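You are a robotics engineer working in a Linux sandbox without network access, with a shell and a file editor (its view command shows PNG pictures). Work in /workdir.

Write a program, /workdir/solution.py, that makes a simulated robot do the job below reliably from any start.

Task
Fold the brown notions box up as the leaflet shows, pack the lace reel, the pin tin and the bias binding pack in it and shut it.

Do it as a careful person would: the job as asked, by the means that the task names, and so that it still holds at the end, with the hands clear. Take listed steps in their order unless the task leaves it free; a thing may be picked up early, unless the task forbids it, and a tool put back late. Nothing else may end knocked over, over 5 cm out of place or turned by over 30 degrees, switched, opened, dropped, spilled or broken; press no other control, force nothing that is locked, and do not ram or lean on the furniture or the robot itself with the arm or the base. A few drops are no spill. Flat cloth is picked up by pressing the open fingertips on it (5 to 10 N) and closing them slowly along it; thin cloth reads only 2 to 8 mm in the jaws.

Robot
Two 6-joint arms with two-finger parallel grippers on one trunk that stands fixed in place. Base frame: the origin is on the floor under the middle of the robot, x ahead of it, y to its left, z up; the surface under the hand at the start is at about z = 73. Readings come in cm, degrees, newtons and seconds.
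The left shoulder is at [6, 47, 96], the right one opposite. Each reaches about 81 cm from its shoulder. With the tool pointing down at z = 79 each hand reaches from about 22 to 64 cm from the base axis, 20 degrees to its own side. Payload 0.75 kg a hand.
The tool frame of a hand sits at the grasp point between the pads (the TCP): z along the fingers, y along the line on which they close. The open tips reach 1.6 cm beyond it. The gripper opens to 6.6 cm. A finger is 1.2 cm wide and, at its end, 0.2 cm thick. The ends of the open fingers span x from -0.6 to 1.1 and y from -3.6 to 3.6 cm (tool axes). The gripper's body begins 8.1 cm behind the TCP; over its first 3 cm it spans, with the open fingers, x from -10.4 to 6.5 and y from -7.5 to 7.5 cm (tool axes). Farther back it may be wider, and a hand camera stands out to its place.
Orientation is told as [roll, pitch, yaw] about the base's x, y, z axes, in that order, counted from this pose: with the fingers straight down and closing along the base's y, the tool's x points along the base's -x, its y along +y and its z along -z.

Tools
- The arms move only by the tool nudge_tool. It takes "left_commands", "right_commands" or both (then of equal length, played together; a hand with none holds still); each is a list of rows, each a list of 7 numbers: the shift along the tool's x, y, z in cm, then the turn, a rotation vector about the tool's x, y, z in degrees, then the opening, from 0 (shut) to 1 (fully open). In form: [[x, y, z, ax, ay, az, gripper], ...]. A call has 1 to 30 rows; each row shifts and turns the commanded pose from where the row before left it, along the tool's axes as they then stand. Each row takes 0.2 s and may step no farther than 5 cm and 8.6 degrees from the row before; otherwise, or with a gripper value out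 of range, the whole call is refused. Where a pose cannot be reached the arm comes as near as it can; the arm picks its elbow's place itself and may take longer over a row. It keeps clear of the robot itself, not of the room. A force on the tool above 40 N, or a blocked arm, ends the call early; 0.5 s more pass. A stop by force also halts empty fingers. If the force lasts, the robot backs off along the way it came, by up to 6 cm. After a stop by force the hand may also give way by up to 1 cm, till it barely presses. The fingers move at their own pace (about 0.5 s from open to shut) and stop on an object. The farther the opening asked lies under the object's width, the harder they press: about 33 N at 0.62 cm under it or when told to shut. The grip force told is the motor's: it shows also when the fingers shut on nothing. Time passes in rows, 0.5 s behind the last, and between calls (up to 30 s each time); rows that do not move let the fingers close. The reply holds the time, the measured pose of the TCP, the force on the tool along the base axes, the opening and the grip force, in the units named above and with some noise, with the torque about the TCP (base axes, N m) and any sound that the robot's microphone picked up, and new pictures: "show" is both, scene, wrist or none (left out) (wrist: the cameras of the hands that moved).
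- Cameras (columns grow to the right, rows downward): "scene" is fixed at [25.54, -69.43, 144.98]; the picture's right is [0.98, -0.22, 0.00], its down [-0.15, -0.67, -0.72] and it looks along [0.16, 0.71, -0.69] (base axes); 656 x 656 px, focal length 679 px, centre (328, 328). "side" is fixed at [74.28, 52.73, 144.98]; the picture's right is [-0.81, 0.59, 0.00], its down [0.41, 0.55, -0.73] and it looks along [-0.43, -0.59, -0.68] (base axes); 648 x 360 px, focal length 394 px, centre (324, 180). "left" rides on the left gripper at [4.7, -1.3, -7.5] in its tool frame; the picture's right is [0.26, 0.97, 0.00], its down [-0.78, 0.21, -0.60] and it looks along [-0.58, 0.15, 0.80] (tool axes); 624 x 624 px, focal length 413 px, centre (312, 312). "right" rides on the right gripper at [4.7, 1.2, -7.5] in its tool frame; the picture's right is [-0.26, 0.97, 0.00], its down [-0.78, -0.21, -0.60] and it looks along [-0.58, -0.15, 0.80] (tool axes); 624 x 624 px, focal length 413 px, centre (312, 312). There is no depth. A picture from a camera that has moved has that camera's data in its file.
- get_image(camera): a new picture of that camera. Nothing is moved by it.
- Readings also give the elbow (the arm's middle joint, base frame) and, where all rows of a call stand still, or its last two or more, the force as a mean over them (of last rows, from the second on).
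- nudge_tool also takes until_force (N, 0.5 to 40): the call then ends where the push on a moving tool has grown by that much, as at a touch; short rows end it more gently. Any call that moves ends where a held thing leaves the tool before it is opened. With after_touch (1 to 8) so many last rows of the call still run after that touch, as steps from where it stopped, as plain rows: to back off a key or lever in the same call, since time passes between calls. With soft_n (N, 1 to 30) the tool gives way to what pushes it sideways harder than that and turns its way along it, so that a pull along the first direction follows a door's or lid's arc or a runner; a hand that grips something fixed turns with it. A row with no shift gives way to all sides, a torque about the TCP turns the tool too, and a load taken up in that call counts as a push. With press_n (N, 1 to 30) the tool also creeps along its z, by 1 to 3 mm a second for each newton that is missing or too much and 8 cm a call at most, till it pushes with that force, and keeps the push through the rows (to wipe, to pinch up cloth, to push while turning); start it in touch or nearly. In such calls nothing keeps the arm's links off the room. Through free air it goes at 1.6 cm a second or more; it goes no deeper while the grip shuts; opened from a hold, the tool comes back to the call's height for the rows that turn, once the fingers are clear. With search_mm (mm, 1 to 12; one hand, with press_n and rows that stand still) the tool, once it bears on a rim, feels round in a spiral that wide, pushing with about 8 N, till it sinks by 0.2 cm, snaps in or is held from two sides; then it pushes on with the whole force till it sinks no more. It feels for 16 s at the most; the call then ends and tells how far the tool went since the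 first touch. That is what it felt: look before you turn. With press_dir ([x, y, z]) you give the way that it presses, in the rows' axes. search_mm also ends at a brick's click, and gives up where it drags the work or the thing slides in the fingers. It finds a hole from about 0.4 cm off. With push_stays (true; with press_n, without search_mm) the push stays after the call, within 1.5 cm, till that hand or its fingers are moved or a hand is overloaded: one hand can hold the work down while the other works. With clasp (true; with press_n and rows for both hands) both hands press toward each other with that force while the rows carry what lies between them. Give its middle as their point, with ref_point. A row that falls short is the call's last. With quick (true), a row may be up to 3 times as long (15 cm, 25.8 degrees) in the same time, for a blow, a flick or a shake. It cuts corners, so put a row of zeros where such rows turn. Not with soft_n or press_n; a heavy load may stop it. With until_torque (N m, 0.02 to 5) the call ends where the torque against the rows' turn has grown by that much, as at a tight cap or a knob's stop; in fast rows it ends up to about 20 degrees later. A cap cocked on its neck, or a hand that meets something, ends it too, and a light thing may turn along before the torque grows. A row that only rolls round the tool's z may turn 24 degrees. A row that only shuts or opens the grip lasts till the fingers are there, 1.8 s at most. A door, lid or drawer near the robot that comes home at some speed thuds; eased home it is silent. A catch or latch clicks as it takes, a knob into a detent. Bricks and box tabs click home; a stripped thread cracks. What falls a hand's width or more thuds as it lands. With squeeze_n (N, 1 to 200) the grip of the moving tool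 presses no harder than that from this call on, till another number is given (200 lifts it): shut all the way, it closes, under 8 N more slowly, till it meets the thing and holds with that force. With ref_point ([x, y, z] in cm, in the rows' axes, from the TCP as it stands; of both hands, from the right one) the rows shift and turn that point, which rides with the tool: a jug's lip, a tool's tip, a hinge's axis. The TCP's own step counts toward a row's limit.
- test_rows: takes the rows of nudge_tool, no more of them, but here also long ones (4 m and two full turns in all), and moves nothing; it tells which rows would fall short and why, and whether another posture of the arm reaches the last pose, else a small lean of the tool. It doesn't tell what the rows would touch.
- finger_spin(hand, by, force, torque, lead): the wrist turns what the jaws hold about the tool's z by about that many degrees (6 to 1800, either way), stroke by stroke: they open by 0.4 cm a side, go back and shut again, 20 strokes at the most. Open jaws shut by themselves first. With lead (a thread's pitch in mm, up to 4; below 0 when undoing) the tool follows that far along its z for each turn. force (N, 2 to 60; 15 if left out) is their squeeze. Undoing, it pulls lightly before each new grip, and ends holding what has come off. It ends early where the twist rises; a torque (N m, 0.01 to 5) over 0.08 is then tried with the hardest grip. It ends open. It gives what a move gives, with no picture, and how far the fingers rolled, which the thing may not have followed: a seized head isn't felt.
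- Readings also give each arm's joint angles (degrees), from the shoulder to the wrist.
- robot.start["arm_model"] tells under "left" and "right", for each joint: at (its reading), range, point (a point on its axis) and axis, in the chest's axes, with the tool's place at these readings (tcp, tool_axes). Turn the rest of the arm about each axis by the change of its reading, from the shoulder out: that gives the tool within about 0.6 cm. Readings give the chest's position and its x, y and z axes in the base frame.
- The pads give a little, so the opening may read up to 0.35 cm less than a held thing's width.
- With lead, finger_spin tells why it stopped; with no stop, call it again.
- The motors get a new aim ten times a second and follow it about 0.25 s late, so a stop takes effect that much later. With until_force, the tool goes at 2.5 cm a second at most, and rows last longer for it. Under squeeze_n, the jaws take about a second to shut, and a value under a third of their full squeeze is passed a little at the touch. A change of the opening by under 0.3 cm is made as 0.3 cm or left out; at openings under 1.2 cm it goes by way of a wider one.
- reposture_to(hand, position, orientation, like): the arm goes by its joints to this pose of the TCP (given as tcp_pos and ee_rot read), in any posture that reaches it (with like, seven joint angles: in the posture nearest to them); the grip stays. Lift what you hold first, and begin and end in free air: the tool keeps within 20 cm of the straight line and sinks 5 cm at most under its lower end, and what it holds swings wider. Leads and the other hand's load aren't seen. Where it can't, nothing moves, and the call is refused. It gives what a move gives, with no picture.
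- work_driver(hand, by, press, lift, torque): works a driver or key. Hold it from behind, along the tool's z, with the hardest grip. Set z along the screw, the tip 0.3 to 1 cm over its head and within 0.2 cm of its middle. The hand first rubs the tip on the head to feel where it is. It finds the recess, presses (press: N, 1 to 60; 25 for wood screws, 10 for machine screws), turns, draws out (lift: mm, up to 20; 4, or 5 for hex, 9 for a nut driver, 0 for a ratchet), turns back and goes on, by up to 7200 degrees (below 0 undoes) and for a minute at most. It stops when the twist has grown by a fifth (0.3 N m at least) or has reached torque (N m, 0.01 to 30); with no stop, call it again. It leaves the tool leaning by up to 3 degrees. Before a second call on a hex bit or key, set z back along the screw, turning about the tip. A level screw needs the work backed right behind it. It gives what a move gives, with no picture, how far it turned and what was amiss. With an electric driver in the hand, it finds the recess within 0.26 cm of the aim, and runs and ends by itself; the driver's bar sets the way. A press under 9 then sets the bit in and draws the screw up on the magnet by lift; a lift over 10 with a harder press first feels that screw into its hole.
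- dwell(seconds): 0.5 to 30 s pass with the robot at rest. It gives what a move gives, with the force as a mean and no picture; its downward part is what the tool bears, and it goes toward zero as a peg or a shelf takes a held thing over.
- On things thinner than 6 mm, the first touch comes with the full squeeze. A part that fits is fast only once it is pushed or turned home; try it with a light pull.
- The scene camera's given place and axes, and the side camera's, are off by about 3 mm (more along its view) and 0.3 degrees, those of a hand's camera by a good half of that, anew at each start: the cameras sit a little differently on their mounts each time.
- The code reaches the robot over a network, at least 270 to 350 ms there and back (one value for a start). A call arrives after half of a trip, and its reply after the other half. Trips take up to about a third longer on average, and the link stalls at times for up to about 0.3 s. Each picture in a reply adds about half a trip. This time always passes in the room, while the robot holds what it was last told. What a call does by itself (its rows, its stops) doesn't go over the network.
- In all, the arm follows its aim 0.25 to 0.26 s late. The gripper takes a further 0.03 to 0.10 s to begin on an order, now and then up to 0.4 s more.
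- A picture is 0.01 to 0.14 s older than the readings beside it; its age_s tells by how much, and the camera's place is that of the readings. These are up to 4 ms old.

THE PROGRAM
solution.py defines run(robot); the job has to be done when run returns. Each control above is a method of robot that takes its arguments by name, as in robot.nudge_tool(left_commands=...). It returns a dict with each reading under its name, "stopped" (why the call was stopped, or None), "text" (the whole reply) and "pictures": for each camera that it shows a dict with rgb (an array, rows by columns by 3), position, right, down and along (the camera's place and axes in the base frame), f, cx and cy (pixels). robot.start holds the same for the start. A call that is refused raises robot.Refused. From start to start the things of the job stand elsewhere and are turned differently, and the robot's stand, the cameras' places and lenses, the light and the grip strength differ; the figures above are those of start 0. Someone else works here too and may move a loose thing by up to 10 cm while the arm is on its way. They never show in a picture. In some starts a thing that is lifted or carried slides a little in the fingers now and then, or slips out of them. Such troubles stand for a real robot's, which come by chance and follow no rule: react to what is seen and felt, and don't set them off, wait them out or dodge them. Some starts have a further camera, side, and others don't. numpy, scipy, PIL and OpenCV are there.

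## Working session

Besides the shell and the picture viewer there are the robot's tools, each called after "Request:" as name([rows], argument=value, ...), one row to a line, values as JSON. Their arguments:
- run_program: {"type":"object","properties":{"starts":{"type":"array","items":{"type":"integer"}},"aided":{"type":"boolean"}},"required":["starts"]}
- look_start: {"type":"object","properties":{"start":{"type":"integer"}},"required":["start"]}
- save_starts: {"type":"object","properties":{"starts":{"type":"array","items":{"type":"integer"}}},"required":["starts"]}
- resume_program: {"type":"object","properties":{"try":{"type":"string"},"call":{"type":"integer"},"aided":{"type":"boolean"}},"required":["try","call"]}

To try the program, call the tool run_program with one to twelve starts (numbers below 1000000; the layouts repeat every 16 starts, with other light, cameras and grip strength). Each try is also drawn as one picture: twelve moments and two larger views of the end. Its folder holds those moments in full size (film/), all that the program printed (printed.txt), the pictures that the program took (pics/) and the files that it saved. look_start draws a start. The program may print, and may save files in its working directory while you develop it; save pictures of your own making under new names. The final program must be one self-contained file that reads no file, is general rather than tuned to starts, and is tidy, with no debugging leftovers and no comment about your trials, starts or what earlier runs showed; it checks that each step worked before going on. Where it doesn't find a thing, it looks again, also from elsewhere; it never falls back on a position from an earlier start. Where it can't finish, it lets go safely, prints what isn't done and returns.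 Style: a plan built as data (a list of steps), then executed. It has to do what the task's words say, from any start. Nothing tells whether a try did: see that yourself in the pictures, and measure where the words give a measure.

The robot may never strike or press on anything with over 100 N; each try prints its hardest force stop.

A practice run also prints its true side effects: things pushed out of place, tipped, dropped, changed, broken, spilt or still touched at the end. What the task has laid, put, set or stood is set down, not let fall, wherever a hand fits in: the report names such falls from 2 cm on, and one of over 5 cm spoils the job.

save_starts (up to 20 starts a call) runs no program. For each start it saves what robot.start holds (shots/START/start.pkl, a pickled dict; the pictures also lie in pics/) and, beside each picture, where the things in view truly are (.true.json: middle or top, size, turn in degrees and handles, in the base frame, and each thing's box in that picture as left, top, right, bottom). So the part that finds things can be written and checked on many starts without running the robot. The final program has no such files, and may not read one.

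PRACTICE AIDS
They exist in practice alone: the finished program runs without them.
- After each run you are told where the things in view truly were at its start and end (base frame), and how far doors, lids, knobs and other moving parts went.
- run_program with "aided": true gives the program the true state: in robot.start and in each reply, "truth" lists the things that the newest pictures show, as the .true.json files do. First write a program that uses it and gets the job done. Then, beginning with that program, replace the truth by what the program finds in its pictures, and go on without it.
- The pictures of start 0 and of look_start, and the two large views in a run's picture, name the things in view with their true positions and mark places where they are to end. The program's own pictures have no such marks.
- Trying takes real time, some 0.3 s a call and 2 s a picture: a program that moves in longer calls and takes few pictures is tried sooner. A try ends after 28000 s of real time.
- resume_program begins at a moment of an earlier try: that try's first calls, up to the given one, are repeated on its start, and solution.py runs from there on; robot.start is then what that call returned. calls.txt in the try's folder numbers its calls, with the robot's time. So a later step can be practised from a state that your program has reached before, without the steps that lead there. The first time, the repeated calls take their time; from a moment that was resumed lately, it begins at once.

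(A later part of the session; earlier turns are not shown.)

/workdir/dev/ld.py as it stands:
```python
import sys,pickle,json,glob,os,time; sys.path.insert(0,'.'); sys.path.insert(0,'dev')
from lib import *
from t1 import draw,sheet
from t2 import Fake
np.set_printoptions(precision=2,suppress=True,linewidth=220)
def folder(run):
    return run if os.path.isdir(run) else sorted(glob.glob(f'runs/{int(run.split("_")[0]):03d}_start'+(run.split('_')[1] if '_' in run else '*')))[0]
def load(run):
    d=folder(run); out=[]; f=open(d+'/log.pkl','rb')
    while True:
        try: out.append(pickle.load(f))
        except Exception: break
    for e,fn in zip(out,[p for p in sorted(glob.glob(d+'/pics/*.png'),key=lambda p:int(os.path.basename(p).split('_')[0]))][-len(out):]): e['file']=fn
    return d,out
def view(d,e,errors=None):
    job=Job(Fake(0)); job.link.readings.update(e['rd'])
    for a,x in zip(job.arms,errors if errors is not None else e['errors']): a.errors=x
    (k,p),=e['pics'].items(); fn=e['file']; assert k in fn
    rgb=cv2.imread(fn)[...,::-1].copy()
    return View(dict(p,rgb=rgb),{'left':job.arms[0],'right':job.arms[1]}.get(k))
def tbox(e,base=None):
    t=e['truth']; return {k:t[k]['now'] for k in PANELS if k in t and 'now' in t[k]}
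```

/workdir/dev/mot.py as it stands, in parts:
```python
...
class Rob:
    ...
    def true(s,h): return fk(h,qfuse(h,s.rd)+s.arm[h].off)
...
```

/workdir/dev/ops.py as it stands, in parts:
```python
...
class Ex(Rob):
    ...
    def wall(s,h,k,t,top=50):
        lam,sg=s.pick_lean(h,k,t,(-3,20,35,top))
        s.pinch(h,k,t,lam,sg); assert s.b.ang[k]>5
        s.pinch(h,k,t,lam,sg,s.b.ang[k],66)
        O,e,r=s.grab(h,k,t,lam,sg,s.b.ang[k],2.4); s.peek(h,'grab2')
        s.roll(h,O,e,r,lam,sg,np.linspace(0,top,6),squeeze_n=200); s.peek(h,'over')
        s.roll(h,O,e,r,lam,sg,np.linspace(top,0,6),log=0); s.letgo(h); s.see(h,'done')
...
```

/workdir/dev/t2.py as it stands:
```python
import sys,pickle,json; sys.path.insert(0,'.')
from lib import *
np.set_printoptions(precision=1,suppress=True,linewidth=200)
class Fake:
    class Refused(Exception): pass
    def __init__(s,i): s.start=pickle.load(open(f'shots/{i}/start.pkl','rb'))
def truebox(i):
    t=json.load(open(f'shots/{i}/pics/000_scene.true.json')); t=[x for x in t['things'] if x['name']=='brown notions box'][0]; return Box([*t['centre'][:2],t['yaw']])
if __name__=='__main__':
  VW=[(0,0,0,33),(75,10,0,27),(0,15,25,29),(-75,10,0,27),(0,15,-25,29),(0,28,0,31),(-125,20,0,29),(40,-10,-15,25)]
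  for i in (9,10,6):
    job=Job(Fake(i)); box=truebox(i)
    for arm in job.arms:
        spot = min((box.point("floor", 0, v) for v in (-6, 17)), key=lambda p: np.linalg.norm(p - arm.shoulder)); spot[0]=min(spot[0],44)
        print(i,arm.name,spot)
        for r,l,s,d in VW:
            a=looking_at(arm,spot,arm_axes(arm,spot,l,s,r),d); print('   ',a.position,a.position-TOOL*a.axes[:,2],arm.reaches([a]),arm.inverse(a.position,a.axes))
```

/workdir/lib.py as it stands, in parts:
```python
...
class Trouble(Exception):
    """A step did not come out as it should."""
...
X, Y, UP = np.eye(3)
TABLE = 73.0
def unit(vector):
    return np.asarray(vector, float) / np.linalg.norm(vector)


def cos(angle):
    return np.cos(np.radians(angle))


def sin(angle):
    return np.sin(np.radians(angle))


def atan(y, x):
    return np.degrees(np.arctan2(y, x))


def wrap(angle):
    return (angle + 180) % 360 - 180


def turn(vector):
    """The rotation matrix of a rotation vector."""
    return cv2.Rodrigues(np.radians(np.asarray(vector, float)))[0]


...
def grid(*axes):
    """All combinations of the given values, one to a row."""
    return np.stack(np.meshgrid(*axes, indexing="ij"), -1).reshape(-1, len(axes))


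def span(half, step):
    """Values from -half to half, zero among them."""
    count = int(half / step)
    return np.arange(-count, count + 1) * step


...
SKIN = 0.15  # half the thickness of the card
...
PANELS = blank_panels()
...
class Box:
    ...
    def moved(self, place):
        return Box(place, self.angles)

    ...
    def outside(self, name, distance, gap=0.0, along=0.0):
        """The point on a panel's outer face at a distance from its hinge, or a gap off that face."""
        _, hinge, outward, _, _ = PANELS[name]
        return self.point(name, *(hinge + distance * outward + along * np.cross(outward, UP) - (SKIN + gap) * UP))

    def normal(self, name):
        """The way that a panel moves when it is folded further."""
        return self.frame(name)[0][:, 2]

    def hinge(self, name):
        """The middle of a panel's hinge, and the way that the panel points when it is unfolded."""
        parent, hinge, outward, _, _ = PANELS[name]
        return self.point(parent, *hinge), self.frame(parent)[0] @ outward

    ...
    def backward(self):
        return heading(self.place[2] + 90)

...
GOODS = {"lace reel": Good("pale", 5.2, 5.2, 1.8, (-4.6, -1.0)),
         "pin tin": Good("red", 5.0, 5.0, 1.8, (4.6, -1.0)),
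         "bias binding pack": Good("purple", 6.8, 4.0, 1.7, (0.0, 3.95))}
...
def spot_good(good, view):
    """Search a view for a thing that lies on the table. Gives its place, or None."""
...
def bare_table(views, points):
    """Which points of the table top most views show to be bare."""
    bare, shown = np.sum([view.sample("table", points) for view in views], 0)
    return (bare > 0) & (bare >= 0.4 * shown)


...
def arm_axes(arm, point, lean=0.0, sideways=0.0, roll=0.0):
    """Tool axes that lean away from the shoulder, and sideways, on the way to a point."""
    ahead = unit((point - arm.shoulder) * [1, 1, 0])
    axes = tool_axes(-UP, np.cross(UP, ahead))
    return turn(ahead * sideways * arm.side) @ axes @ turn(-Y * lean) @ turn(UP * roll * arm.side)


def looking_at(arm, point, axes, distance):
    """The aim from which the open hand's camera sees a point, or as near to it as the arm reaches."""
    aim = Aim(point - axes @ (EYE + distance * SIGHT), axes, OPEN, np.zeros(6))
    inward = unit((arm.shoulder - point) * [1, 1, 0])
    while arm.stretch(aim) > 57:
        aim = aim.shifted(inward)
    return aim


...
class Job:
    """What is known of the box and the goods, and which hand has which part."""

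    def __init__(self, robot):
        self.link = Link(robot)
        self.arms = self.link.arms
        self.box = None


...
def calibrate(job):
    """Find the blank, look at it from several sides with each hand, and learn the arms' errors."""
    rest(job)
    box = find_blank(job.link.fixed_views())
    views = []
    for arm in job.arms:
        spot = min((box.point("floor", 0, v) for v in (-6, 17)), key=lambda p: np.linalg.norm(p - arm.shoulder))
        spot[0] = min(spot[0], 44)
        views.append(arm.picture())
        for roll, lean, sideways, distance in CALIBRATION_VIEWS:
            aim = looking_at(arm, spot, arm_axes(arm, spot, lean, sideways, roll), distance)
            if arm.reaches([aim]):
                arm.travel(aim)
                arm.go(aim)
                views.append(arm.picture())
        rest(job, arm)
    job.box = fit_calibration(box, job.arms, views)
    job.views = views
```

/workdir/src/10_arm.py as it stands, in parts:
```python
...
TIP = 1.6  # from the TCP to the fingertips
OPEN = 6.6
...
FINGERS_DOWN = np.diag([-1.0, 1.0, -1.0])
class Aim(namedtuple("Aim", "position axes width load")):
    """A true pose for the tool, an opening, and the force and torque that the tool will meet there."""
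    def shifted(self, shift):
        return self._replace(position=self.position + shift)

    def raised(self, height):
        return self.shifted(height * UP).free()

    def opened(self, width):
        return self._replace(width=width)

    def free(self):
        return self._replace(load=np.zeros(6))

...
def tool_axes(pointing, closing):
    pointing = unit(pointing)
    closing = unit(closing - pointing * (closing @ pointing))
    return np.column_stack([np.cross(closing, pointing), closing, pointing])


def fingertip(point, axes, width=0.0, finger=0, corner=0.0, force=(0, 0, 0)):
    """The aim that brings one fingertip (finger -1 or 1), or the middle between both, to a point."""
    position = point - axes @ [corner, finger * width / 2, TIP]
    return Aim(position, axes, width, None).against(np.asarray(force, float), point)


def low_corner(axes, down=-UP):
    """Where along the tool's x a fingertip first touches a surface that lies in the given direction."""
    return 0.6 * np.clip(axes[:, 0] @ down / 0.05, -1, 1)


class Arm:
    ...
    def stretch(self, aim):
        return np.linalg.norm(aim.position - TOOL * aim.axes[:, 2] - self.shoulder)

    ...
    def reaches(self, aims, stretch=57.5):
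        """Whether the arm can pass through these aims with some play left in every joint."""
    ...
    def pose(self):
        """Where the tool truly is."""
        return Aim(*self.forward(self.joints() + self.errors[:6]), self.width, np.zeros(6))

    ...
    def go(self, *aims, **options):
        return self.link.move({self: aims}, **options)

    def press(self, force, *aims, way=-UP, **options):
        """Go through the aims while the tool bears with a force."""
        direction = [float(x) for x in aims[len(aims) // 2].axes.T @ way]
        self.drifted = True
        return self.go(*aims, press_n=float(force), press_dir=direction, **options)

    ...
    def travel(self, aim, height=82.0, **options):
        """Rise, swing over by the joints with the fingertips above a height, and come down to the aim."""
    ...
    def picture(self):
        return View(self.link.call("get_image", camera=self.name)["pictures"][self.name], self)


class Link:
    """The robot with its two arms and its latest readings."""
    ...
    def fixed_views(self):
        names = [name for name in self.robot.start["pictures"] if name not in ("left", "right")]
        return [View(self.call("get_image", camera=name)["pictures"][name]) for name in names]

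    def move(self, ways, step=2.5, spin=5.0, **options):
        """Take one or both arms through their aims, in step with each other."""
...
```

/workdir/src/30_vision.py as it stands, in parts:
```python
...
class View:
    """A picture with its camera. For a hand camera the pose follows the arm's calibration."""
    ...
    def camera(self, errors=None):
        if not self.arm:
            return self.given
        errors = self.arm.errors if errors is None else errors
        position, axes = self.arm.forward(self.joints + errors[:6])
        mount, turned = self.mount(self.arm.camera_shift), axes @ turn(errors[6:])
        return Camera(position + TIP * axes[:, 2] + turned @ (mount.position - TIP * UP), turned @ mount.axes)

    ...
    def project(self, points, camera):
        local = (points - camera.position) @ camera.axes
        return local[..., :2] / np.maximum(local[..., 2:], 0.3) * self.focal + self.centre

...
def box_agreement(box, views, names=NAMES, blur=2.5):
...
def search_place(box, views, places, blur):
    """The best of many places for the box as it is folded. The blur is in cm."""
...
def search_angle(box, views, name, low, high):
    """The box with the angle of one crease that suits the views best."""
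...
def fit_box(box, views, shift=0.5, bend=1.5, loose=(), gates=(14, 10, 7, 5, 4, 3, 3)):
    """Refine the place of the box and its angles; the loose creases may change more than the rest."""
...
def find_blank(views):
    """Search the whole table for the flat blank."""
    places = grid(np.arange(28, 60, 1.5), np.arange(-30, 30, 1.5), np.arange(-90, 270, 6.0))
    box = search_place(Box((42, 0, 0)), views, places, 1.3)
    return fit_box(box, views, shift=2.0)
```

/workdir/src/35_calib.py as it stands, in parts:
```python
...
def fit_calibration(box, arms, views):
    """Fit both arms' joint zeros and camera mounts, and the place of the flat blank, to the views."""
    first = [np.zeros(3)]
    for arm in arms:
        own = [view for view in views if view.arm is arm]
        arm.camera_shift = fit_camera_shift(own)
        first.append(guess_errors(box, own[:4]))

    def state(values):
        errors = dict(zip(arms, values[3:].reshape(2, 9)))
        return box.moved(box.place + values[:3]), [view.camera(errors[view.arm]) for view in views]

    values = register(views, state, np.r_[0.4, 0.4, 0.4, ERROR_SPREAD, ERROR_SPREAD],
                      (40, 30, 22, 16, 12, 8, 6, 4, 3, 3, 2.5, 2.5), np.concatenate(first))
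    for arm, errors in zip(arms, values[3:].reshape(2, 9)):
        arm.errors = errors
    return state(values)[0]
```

```bash
cd /workdir; sed -i 's/np.r_\[0.4, 0.4, 0.4, ERROR_SPREAD/np.r_[1.0, 1.0, 1.0, ERROR_SPREAD/' src/35_calib.py
cat > src/50_job.py <<'E'


# ---------------------------------------------------------------------------------- looking

SIGHT = unit([-0.4, 0, 0.92])  # the clearest line of sight of a hand camera, in tool axes
EYE = np.array([4.7, 0, -7.5])

# roll of the tool, lean along the arm, lean across it, distance of the camera
CALIBRATION_VIEWS = [(0, 0, 0, 30), (75, 10, 0, 24), (40, -10, -15, 24), (0, 15, -28, 27),
                     (0, 25, 0, 29), (0, 12, 28, 27), (-75, 10, 0, 24), (-125, 20, 0, 27)]
SURVEY_SPOTS = [(46, 32), (60, 30), (36, 42), (54, 46), (36, 22), (62, 14)]


class Job:
    """What is known of the box and the goods, and which hand has which part."""

    def __init__(self, robot):
        self.link = Link(robot)
        self.arms = self.link.arms
        self.box = None
        self.calibrated = False
        self.goods = {}  # where each thing lies on the table
        self.packed = set()
        self.table = None  # the points of the table top that are bare
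        self.holding = {}  # the arms that hold the box, and how
        self.locked = False

    @property
    def way(self):
        """1 if the lid lies toward the robot's left, else -1."""
        return 1 if self.box.backward[1] > 0 else -1

    @property
    def front(self):
        """The arm on the side of the front wall."""
        return self.arms[self.way > 0]

    @property
    def back(self):
        return self.arms[self.way < 0]

    def station(self, spot):
        """The place of a box that stands square to the robot, its floor at x and at y toward the lid."""
        return np.array([spot[0], self.way * spot[1], 90 - 90 * self.way])


def arm_axes(arm, point, lean=0.0, sideways=0.0, roll=0.0):
    """Tool axes that lean away from the shoulder, and sideways, on the way to a point."""
    ahead = unit((point - arm.shoulder) * [1, 1, 0])
    axes = tool_axes(-UP, np.cross(UP, ahead))
    return turn(ahead * sideways * arm.side) @ axes @ turn(-Y * lean) @ turn(UP * roll * arm.side)


def looking_at(arm, point, axes, distance):
    """The aim from which the open hand's camera sees a point, or as near to it as the arm reaches."""
    aim = Aim(point - axes @ (EYE + distance * SIGHT), axes, OPEN, np.zeros(6))
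    inward = unit((arm.shoulder - point) * [1, 1, 0])
    while arm.stretch(aim) > 57:
        aim = aim.shifted(inward)
    return aim


def least_lean(arm, plan, leans=range(0, 50, 5), stretch=56.5):
    """The first lean for which the arm reaches all the aims of a plan."""
    for lean in leans:
        if arm.reaches(plan(lean), stretch):
            return lean
    raise Trouble(f"the work is out of the {arm.name} hand's reach")


def rest(job, *arms, height=90):
    for arm in arms or job.arms:
        job.holding.pop(arm, None)
        arm.travel(Aim(np.array([30, 33 * arm.side, 99.0]), FINGERS_DOWN, OPEN, np.zeros(6)), height)


def fits(box, views):
    gain, counted = box_agreement(box, views)
    return counted > 25 and gain > 0.55 * counted


def see(job, views, *names, swing=35):
    """Bring the place of the box, and the angles of the named creases, up to date."""
    def follow(box):
        box = search_place(box, views, box.place + grid(span(1.6, 0.4), span(1.6, 0.4), span(6, 1.5)), 0.3)
        for name in names:
            box = search_angle(box, views, name, max(0, box[name] - swing), min(box[name] + swing, 130))
        return fit_box(box, views, loose=names)

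    box = follow(job.box)
    if not fits(box, views):
        wide = views + job.link.fixed_views()
        box = search_place(job.box, wide, job.box.place + grid(span(13, 1), span(13, 1), span(45, 5)), 0.9)
        box = follow(box)
    job.box = box
    return fits(box, views)


def look(job, arm, point, *names, axes=None, distance=21.0, height=82.0, swing=35):
    """Look at a point of the box, and from farther off if what is seen there does not fit."""
    for farther, roll in ((0, 0), (8, 25), (12, -25)):
        tool = arm_axes(arm, point) if axes is None else axes
        arm.travel(looking_at(arm, point, tool @ turn(UP * roll), distance + farther), height)
        if see(job, [arm.picture()], *names, swing=swing):
            return
    raise Trouble("the box is not seen as expected")


def calibrate(job):
    """Find the blank, look at it from several sides with each hand, and learn the arms' errors."""
    rest(job)
    fixed = job.link.fixed_views()
    box, views = find_blank(fixed), []
    for arm in job.arms:
        spot = min((box.point("floor", 0, v) for v in (-6, 17)), key=lambda p: np.linalg.norm(p - arm.shoulder))
        spot[0] = min(spot[0], 44)
        for roll, lean, sideways, distance in CALIBRATION_VIEWS:
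            aim = looking_at(arm, spot, arm_axes(arm, spot, lean, sideways, roll), distance)
            if arm.reaches([aim]):
                arm.travel(aim)
                views.append(arm.picture())
        rest(job, arm)
    job.box = fit_calibration(box, job.arms, views)
    job.calibrated = sum(fits(job.box, [view]) for view in views) >= len(views) - 1


def survey(job):
    """Look over the table until all goods that are not packed have been found, and note where it is bare."""
    views, job.goods = [], {}
    for number, (x, y) in enumerate(SURVEY_SPOTS):
        for arm in job.arms:
            if arm not in job.holding:
                spot = np.array([x, y * arm.side, TABLE])
                arm.travel(looking_at(arm, spot, arm_axes(arm, spot), 34), 92)
                views.append(arm.picture())
        fresh = views[-len(job.arms):] + (job.link.fixed_views() if number == 1 else [])
        for name, view in itertools.product(GOODS, fresh):
            if name not in job.goods and name not in job.packed:
                place = spot_good(GOODS[name], view)
                if place is not None:
                    job.goods[name] = place
        views += fresh[len(job.arms):]
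        if number and len(job.goods) + len(job.packed) == len(GOODS):
            break
    points = grid(np.arange(20, 76.0), np.arange(-60, 61.0), [TABLE])
    job.table = points[bare_table(views, points), :2]
    rest(job, *(arm for arm in job.arms if arm not in job.holding))
E
cat > src/70_front.py <<'E'


# ---------------------------------------------------------------------------------- holding the blank

HOLD = 16.0
FRONT_STATION = 38.0, -12.0


def pressing(arm, point, lean, force=(0, 0, 0)):
    """Both open fingertips on a point of the card."""
    axes = arm_axes(arm, point, lean)
    return fingertip(point, axes, corner=low_corner(axes), force=force).opened(OPEN)


def hold_lid(job):
    """Press the flat lid on the table, so that the blank stays where it is."""
    arm, point = job.back, job.box.point("lid", 0, 20, SKIN)
    if arm not in job.holding:
        lean = least_lean(arm, lambda lean: [pressing(arm, point, lean)], range(25, 55, 5))
        arm.travel(pressing(arm, point + UP, lean), 78)
        arm.go(pressing(arm, point, lean), pressing(arm, point, lean, HOLD * UP), step=1)
        job.holding[arm] = "lid"


def slide_blank(job):
    """Slide the flat blank to its station under the fingertips of both hands."""
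    if job.back not in job.holding:
        look(job, job.back, job.box.point("lid", 0, 20), distance=24)
    start, goal = job.box, job.box.moved(job.station(FRONT_STATION))
    change = goal.place - start.place
    change[2] = wrap(change[2])
    ways, leans = {}, {}
    for arm, v in ((job.back, 20), (job.front, -5)):
        points = [start.moved(start.place + share * change).point("floor", 0, v, SKIN) for share in (0, 0.5, 1)]
        lean = least_lean(arm, lambda lean: [pressing(arm, point, lean) for point in points], range(25, 55, 5))
        shift = points[-1] - points[0]
        sliding = 13 * (UP - 0.5 * shift / max(1.0, np.linalg.norm(shift)))
        ways[arm] = [pressing(arm, points[0], lean), pressing(arm, points[0], lean, 13 * UP),
                     *(pressing(arm, point, lean, sliding) for point in points),
                     pressing(arm, points[-1], lean, HOLD * UP)]
        job.holding.pop(arm, None)
        arm.travel(ways[arm][0].raised(1.0), 76)
    job.link.move(ways, step=1.2)
    job.holding[job.back] = "lid"
    job.box = goal
    look(job, job.front, goal.point("floor", 0, -5), distance=25)


def stands_at(job, spot, slack=1.0):
    error = job.box.place - job.station(spot)
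    return abs(error[0]) < slack and abs(error[1]) < 2 * slack and abs(wrap(error[2])) < 4 * slack


# ---------------------------------------------------------------------------------- creases on the table

INNER, OUTER = -1, 1


class Crease:
    """A hand at work on a crease that lies level. The jaws close across the crease, the tool rolls
    about it, inward, and it leans along it as far as the reach asks for."""

    def __init__(self, box, arm, name, shift=np.zeros(3)):
        origin, outward = box.hinge(name)
        self.origin, self.outward = origin + shift, unit(outward * [1, 1, 0])
        self.sense = 1 if tool_axes(-UP, self.outward)[:, 0] @ (arm.shoulder - origin) > 0 else -1
        self.length = PANELS[name].length

        def plan(lean):
            self.lean = lean
            return [self.aim(self.point(3, 0), -4)] + [self.aim(self.polar(90 + roll, 3), roll) for roll in (0, 25, 52)]

        self.lean = least_lean(arm, plan)

    def axes(self, roll):
        return (turn(np.cross(self.outward, UP) * roll) @ tool_axes(-UP, self.sense * self.outward)
                @ turn(-Y * self.lean))

    def point(self, out, up):
        return self.origin + out * self.outward + up * UP

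    def polar(self, angle, radius, gap=0.0):
        """The point of a panel at this angle, a gap off its middle plane on the outer side."""
        return self.point(radius * cos(angle) + gap * sin(angle), radius * sin(angle) - gap * cos(angle))

    def aim(self, point, roll, width=0.0, finger=0, force=(0, 0, 0)):
        return fingertip(point, self.axes(roll), width, finger * self.sense, 0.6 * (self.lean > 0), force)

    def planted(self, roll, width, out, up, opening=None, inward=0.0):
        """The inner fingertip over the card's face, with the arm pushing inward."""
        aim = self.aim(self.point(out, SKIN + up), roll, width, INNER, inward * self.outward)
        return aim if opening is None else aim.opened(opening)

    def tip_heights(self, arm):
        """How high the inner and the outer fingertip truly are."""
        position, axes, width, _ = arm.pose()
        return [(position + axes @ [0.6 * (self.lean > 0), finger * self.sense * width / 2, TIP])[2]
                for finger in (INNER, OUTER)]


def catch_flat_edge(arm, crease):
    """Set one fingertip on the card and the other on the table against the panel's edge, and squeeze."""
    def outer(roll, width, beyond):
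        return crease.aim(crease.point(crease.length + beyond, SKIN + 0.1), roll, width, OUTER)

    touching = crease.planted(1, OPEN, crease.length + 0.45 - OPEN, 0.3)
    arm.travel(touching.raised(1.2), 76)
    arm.go(touching, step=0.6)
    arm.steady = True
    arm.press(5, *[touching] * 5)
    card, roll = crease.tip_heights(arm)[0], -4.5
    arm.press(3, *[outer(roll, OPEN, 0.45)] * 6)
    table = crease.tip_heights(arm)[1]
    arm.press(3, *[outer(roll, OPEN - 0.4, -0.2)] * 4)
    for attempt in range(5):
        inner_gap, outer_gap = np.subtract(crease.tip_heights(arm), (card, table))
        if attempt and inner_gap < 0.01 and outer_gap < 0.07:
            break
        roll += np.degrees((inner_gap - max(0, outer_gap - 0.04)) / OPEN) + 0.15 * (inner_gap > 0)
        arm.press(16, *[outer(roll, OPEN - 0.4, -0.1)] * 5)
    width = OPEN - 0.6
    out, up = crease.length - 0.4 - width, 0.1 - width * sin(roll)
    arm.press(20, *[crease.planted(roll, width, out, up, width - 0.5, 6)] * 4, squeeze_n=12)
    return roll, out, up


def catch_raised_edge(arm, crease, angle):
    """Set one fingertip on the card and the other finger against the panel's raised edge, and squeeze."""
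    roll = max(-1, np.degrees((crease.length * sin(angle) - 1.1) / OPEN))
    out, up = crease.length * cos(angle) + 0.45 - OPEN, 0.3
    touching = crease.planted(roll, OPEN, out, up)
    arm.travel(touching.raised(2.2), 77)
    arm.go(touching, step=0.6)
    arm.steady = True
    arm.press(15, *[touching] * 6)
    arm.press(15, *[crease.planted(roll, OPEN - 0.6, out, up, OPEN - 1.2, 6)] * 4, squeeze_n=12)
    return roll, out, up


def pinch_up(job, arm, name, crease, angle):
    """Lift a panel's edge by rolling the hand about a fingertip that holds the card down behind the crease."""
    flat = angle < 3
    roll, out, up = catch_flat_edge(arm, crease) if flat else catch_raised_edge(arm, crease, angle)
    goal, width = min(max(44, angle + 48), 70), arm.width + 0.1
    behind = width - crease.length * cos(angle)

    def chord(angle):
        along, across = behind + crease.length * cos(angle), crease.length * sin(angle)
        return np.hypot(along, across) - 0.1, atan(across, along)

    offset = roll - chord(angle)[1]
    for half in np.split(np.linspace(angle, goal, 17)[1:], 2):
        arm.press(20, *(crease.planted(offset + slope, width, out, up + 0.2 * sin(offset + slope),
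                                       chord(half[-1])[0] - 0.6, 6) for width, slope in map(chord, half)))
    roll, width, arm.steady = offset + chord(goal)[1], arm.width, False
    arm.go(crease.planted(roll, width, out, up + 0.2, width - 0.5), *[crease.planted(roll, width + 0.5, out, up + 0.2)] * 2,
           crease.planted(roll, width + 0.5, out, up + 1.5), crease.planted(roll, OPEN, -1, up + 2.5),
           crease.planted(0, OPEN, -1, 5.5))
    job.box = job.box.bent({name: sprung_back(goal - 4)})


def sprung_back(angle):
    """Roughly where a crease comes to rest that has been bent this far."""
    return 0.585 * (angle - 13)


def let_go(arm, lift=4.0):
    """Open slowly, so that the card springs back without a jerk, and lift."""
    aim = arm.aim().free()
    arm.go(*(aim.opened(width) for width in (2, 3, 4.5, 6, OPEN)), aim.opened(OPEN).raised(lift))


def bend_over(job, arm, name, crease, angle):
    """Take a half raised panel by its faces and bend it well past upright."""
    depth = min(2.4, crease.length * sin(angle) - 0.45)

    def closing(angle):
        edge = crease.polar(angle, crease.length, SKIN)
        width = min(depth * cos(angle) / sin(angle) + 0.3 / sin(angle), (edge - crease.origin) @ crease.outward + 0.2)
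        return crease.aim(edge - width / 2 * crease.outward - depth * UP, 0).opened(width - 0.3 if width > 1.6 else 0)

    arm.travel(closing(angle).opened(OPEN), 80)
    arm.go(*map(closing, np.linspace(angle, 90, 9)), closing(90), closing(90), squeeze_n=30)
    rolls = [*range(0, 51, 10), *range(40, -1, -10)]
    arm.go(*(crease.aim(crease.polar(90 + roll, crease.length - depth), roll) for roll in rolls), squeeze_n=200)
    let_go(arm)
    job.box = job.box.bent({name: sprung_back(138)})


def crush(job, arm, name, crease, angle):
    """Push a raised side down inward with the shut fingertips, as far as its ears allow."""
    def pushing(angle, gap, force=0.0):
        return crease.aim(crease.polar(angle, 4.2, SKIN + gap), 0, force=force * (crease.polar(angle, 0, 1) - crease.origin))

    arm.travel(pushing(angle, 1.3), 81)
    arm.go(*(pushing(angle, 0.3, 3) for angle in (90, 105, 120, 135)), step=1)
    arm.press(18, *[pushing(142, 0.1, 4)] * 8, way=-0.8 * UP - 0.6 * crease.outward, push_stays=False)
    arm.go(*(pushing(angle, 1) for angle in (135, 120, 105, 90, 80)), pushing(75, 2), pushing(75, 2).raised(3), step=1)
    job.box = job.box.bent({name: sprung_back(150)})


def raise_side(job, name):
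    """Take a side one stage further toward upright."""
    hold_lid(job)
    arm = job.front

    def crease():
        return Crease(job.box, arm, name, -2 * job.box.backward)

    def inspect():
        look(job, arm, crease().point(1, 0), name, axes=crease().axes(0), distance=23)

    if job.box[name] < 3:
        inspect()
    angle = job.box[name]
    (pinch_up if angle < 24 else bend_over if angle < 55 else crush)(job, arm, name, crease(), angle)
    inspect()


def finger_reach(axes, way, depth):
    """How far the shut fingers stand out from their tip in a direction, down to a depth from the tip."""
    x, y, z = way @ axes
    return max(abs(x) * (0.6 + 0.33 * d) + abs(y) * (0.2 + 0.43 * d) - z * d for d in (0, depth))


def fold_ear(job, name, arm=None):
    """Sweep an ear inward with the shut fingertips, far enough for it to spring back to square."""
    arm, box = arm or job.front, job.box
    along = 3.1 * np.sign(PANELS[name].hinge[0] * PANELS[name].outward[1])
    farthest = 176 if "back" in name or box[name] > 20 else 162

    def pushing(lean, angle, gap=0.0, force=0.0):
        bent = box.bent({name: angle})
        axes = arm_axes(arm, box.outside(name, 0), lean)
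        reach = finger_reach(axes, bent.normal(name), 1.4)
        return fingertip(bent.outside(name, 3.6, reach + gap, along), axes, force=-force * bent.normal(name))

    lean = least_lean(arm, lambda lean: [pushing(lean, angle) for angle in (box[name], 90, 170)], stretch=57.5)
    arm.travel(pushing(lean, box[name], 1.0))
    arm.go(*(pushing(lean, angle, 0, 1.5) for angle in np.linspace(box[name], farthest, 10)),
           *(pushing(lean, angle, 0.3) for angle in np.linspace(farthest, 90, 6)), pushing(lean, 80, 1.0), step=1.5)
    job.box = box.bent({name: sprung_back(farthest)})
    look(job, arm, job.box.outside(name, 1.5), name, PANELS[name].parent)
E
python3 - <<'E'
s=open('/workdir/src/10_arm.py').read()
s=s.replace('''    def press(self, force, *aims, way=-UP, **options):''','''    def press(self, force, *aims, way=-UP, push_stays=True, **options):''')
s=s.replace('''return self.go(*aims, press_n=float(force), press_dir=direction, **options)''','''return self.go(*aims, press_n=float(force), press_dir=direction, push_stays=push_stays, **options)''')
open('/workdir/src/10_arm.py','w').write(s)
E
```

```text
(no output)
```

```bash
cd /workdir; python3 - <<'E'
import json,glob
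for i in range(16):
    T={}
    for f in glob.glob(f'shots/{i}/pics/*.true.json'):
        for x in json.load(open(f))['things']: T[x['name']]=x
    for n,x in T.items():
        if 'leaf' in n: print(i,{k:v for k,v in x.items() if k not in('box','name')})
    if i==0: print([n for n in T if 'notions' not in n])
E
```

```text
['lace reel', 'pin tin', 'bias binding pack']
```

```bash
cd /workdir; python3 - <<'E'
import cv2,numpy as np
a=cv2.imread('shots/7/pics/000_scene.png'); b=cv2.imread('shots/7/pics/000_side.png'); o=np.zeros((656,656+648,3),np.uint8); o[:a.shape[0],:a.shape[1]]=a; o[:b.shape[0],656:656+b.shape[1]]=b; cv2.imwrite('tmp/s.png',o)
E
```

```text
(no output)
```

View /workdir/tmp/s.png

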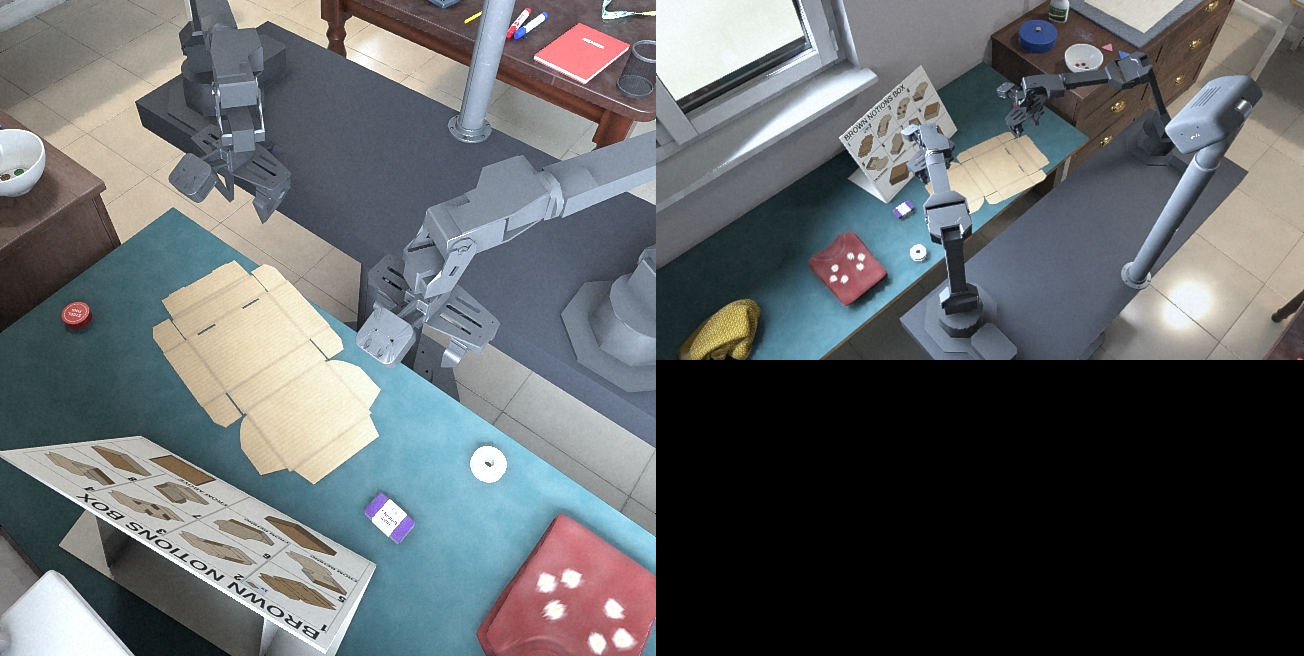

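```bash
cd /workdir; cat > tmp/a.py <<'E'
import sys; sys.path.insert(0,'/workdir/dev')
from ld import *
P=Job(Fake(7)).link.readings['pictures']; A,B=View(P['scene']),View(P['side'])
from scipy.optimize import least_squares
for a,b in(((-2,451),(263,65)),((325,656),(182,139)),((376,564),(231,203)),((141,436),(301,133))):
    r=least_squares(lambda p:np.r_[A.project(p,A.camera())-a,B.project(p,B.camera())-b],[60,0,80.]); print(r.x,r.fun)
E
python3 tmp/a.py
```

```text
[81.48 -1.38 98.98] [ 0.1   0.11  0.26 -0.4 ]
[73.14 40.12 97.94] [-0.24 -0.29 -1.21  0.59]
[57.97 36.77 72.62] [-0.46 -0.57 -1.65  0.92]
[66.66 -5.47 70.59] [ 0.25  0.28  0.59 -0.69]
```

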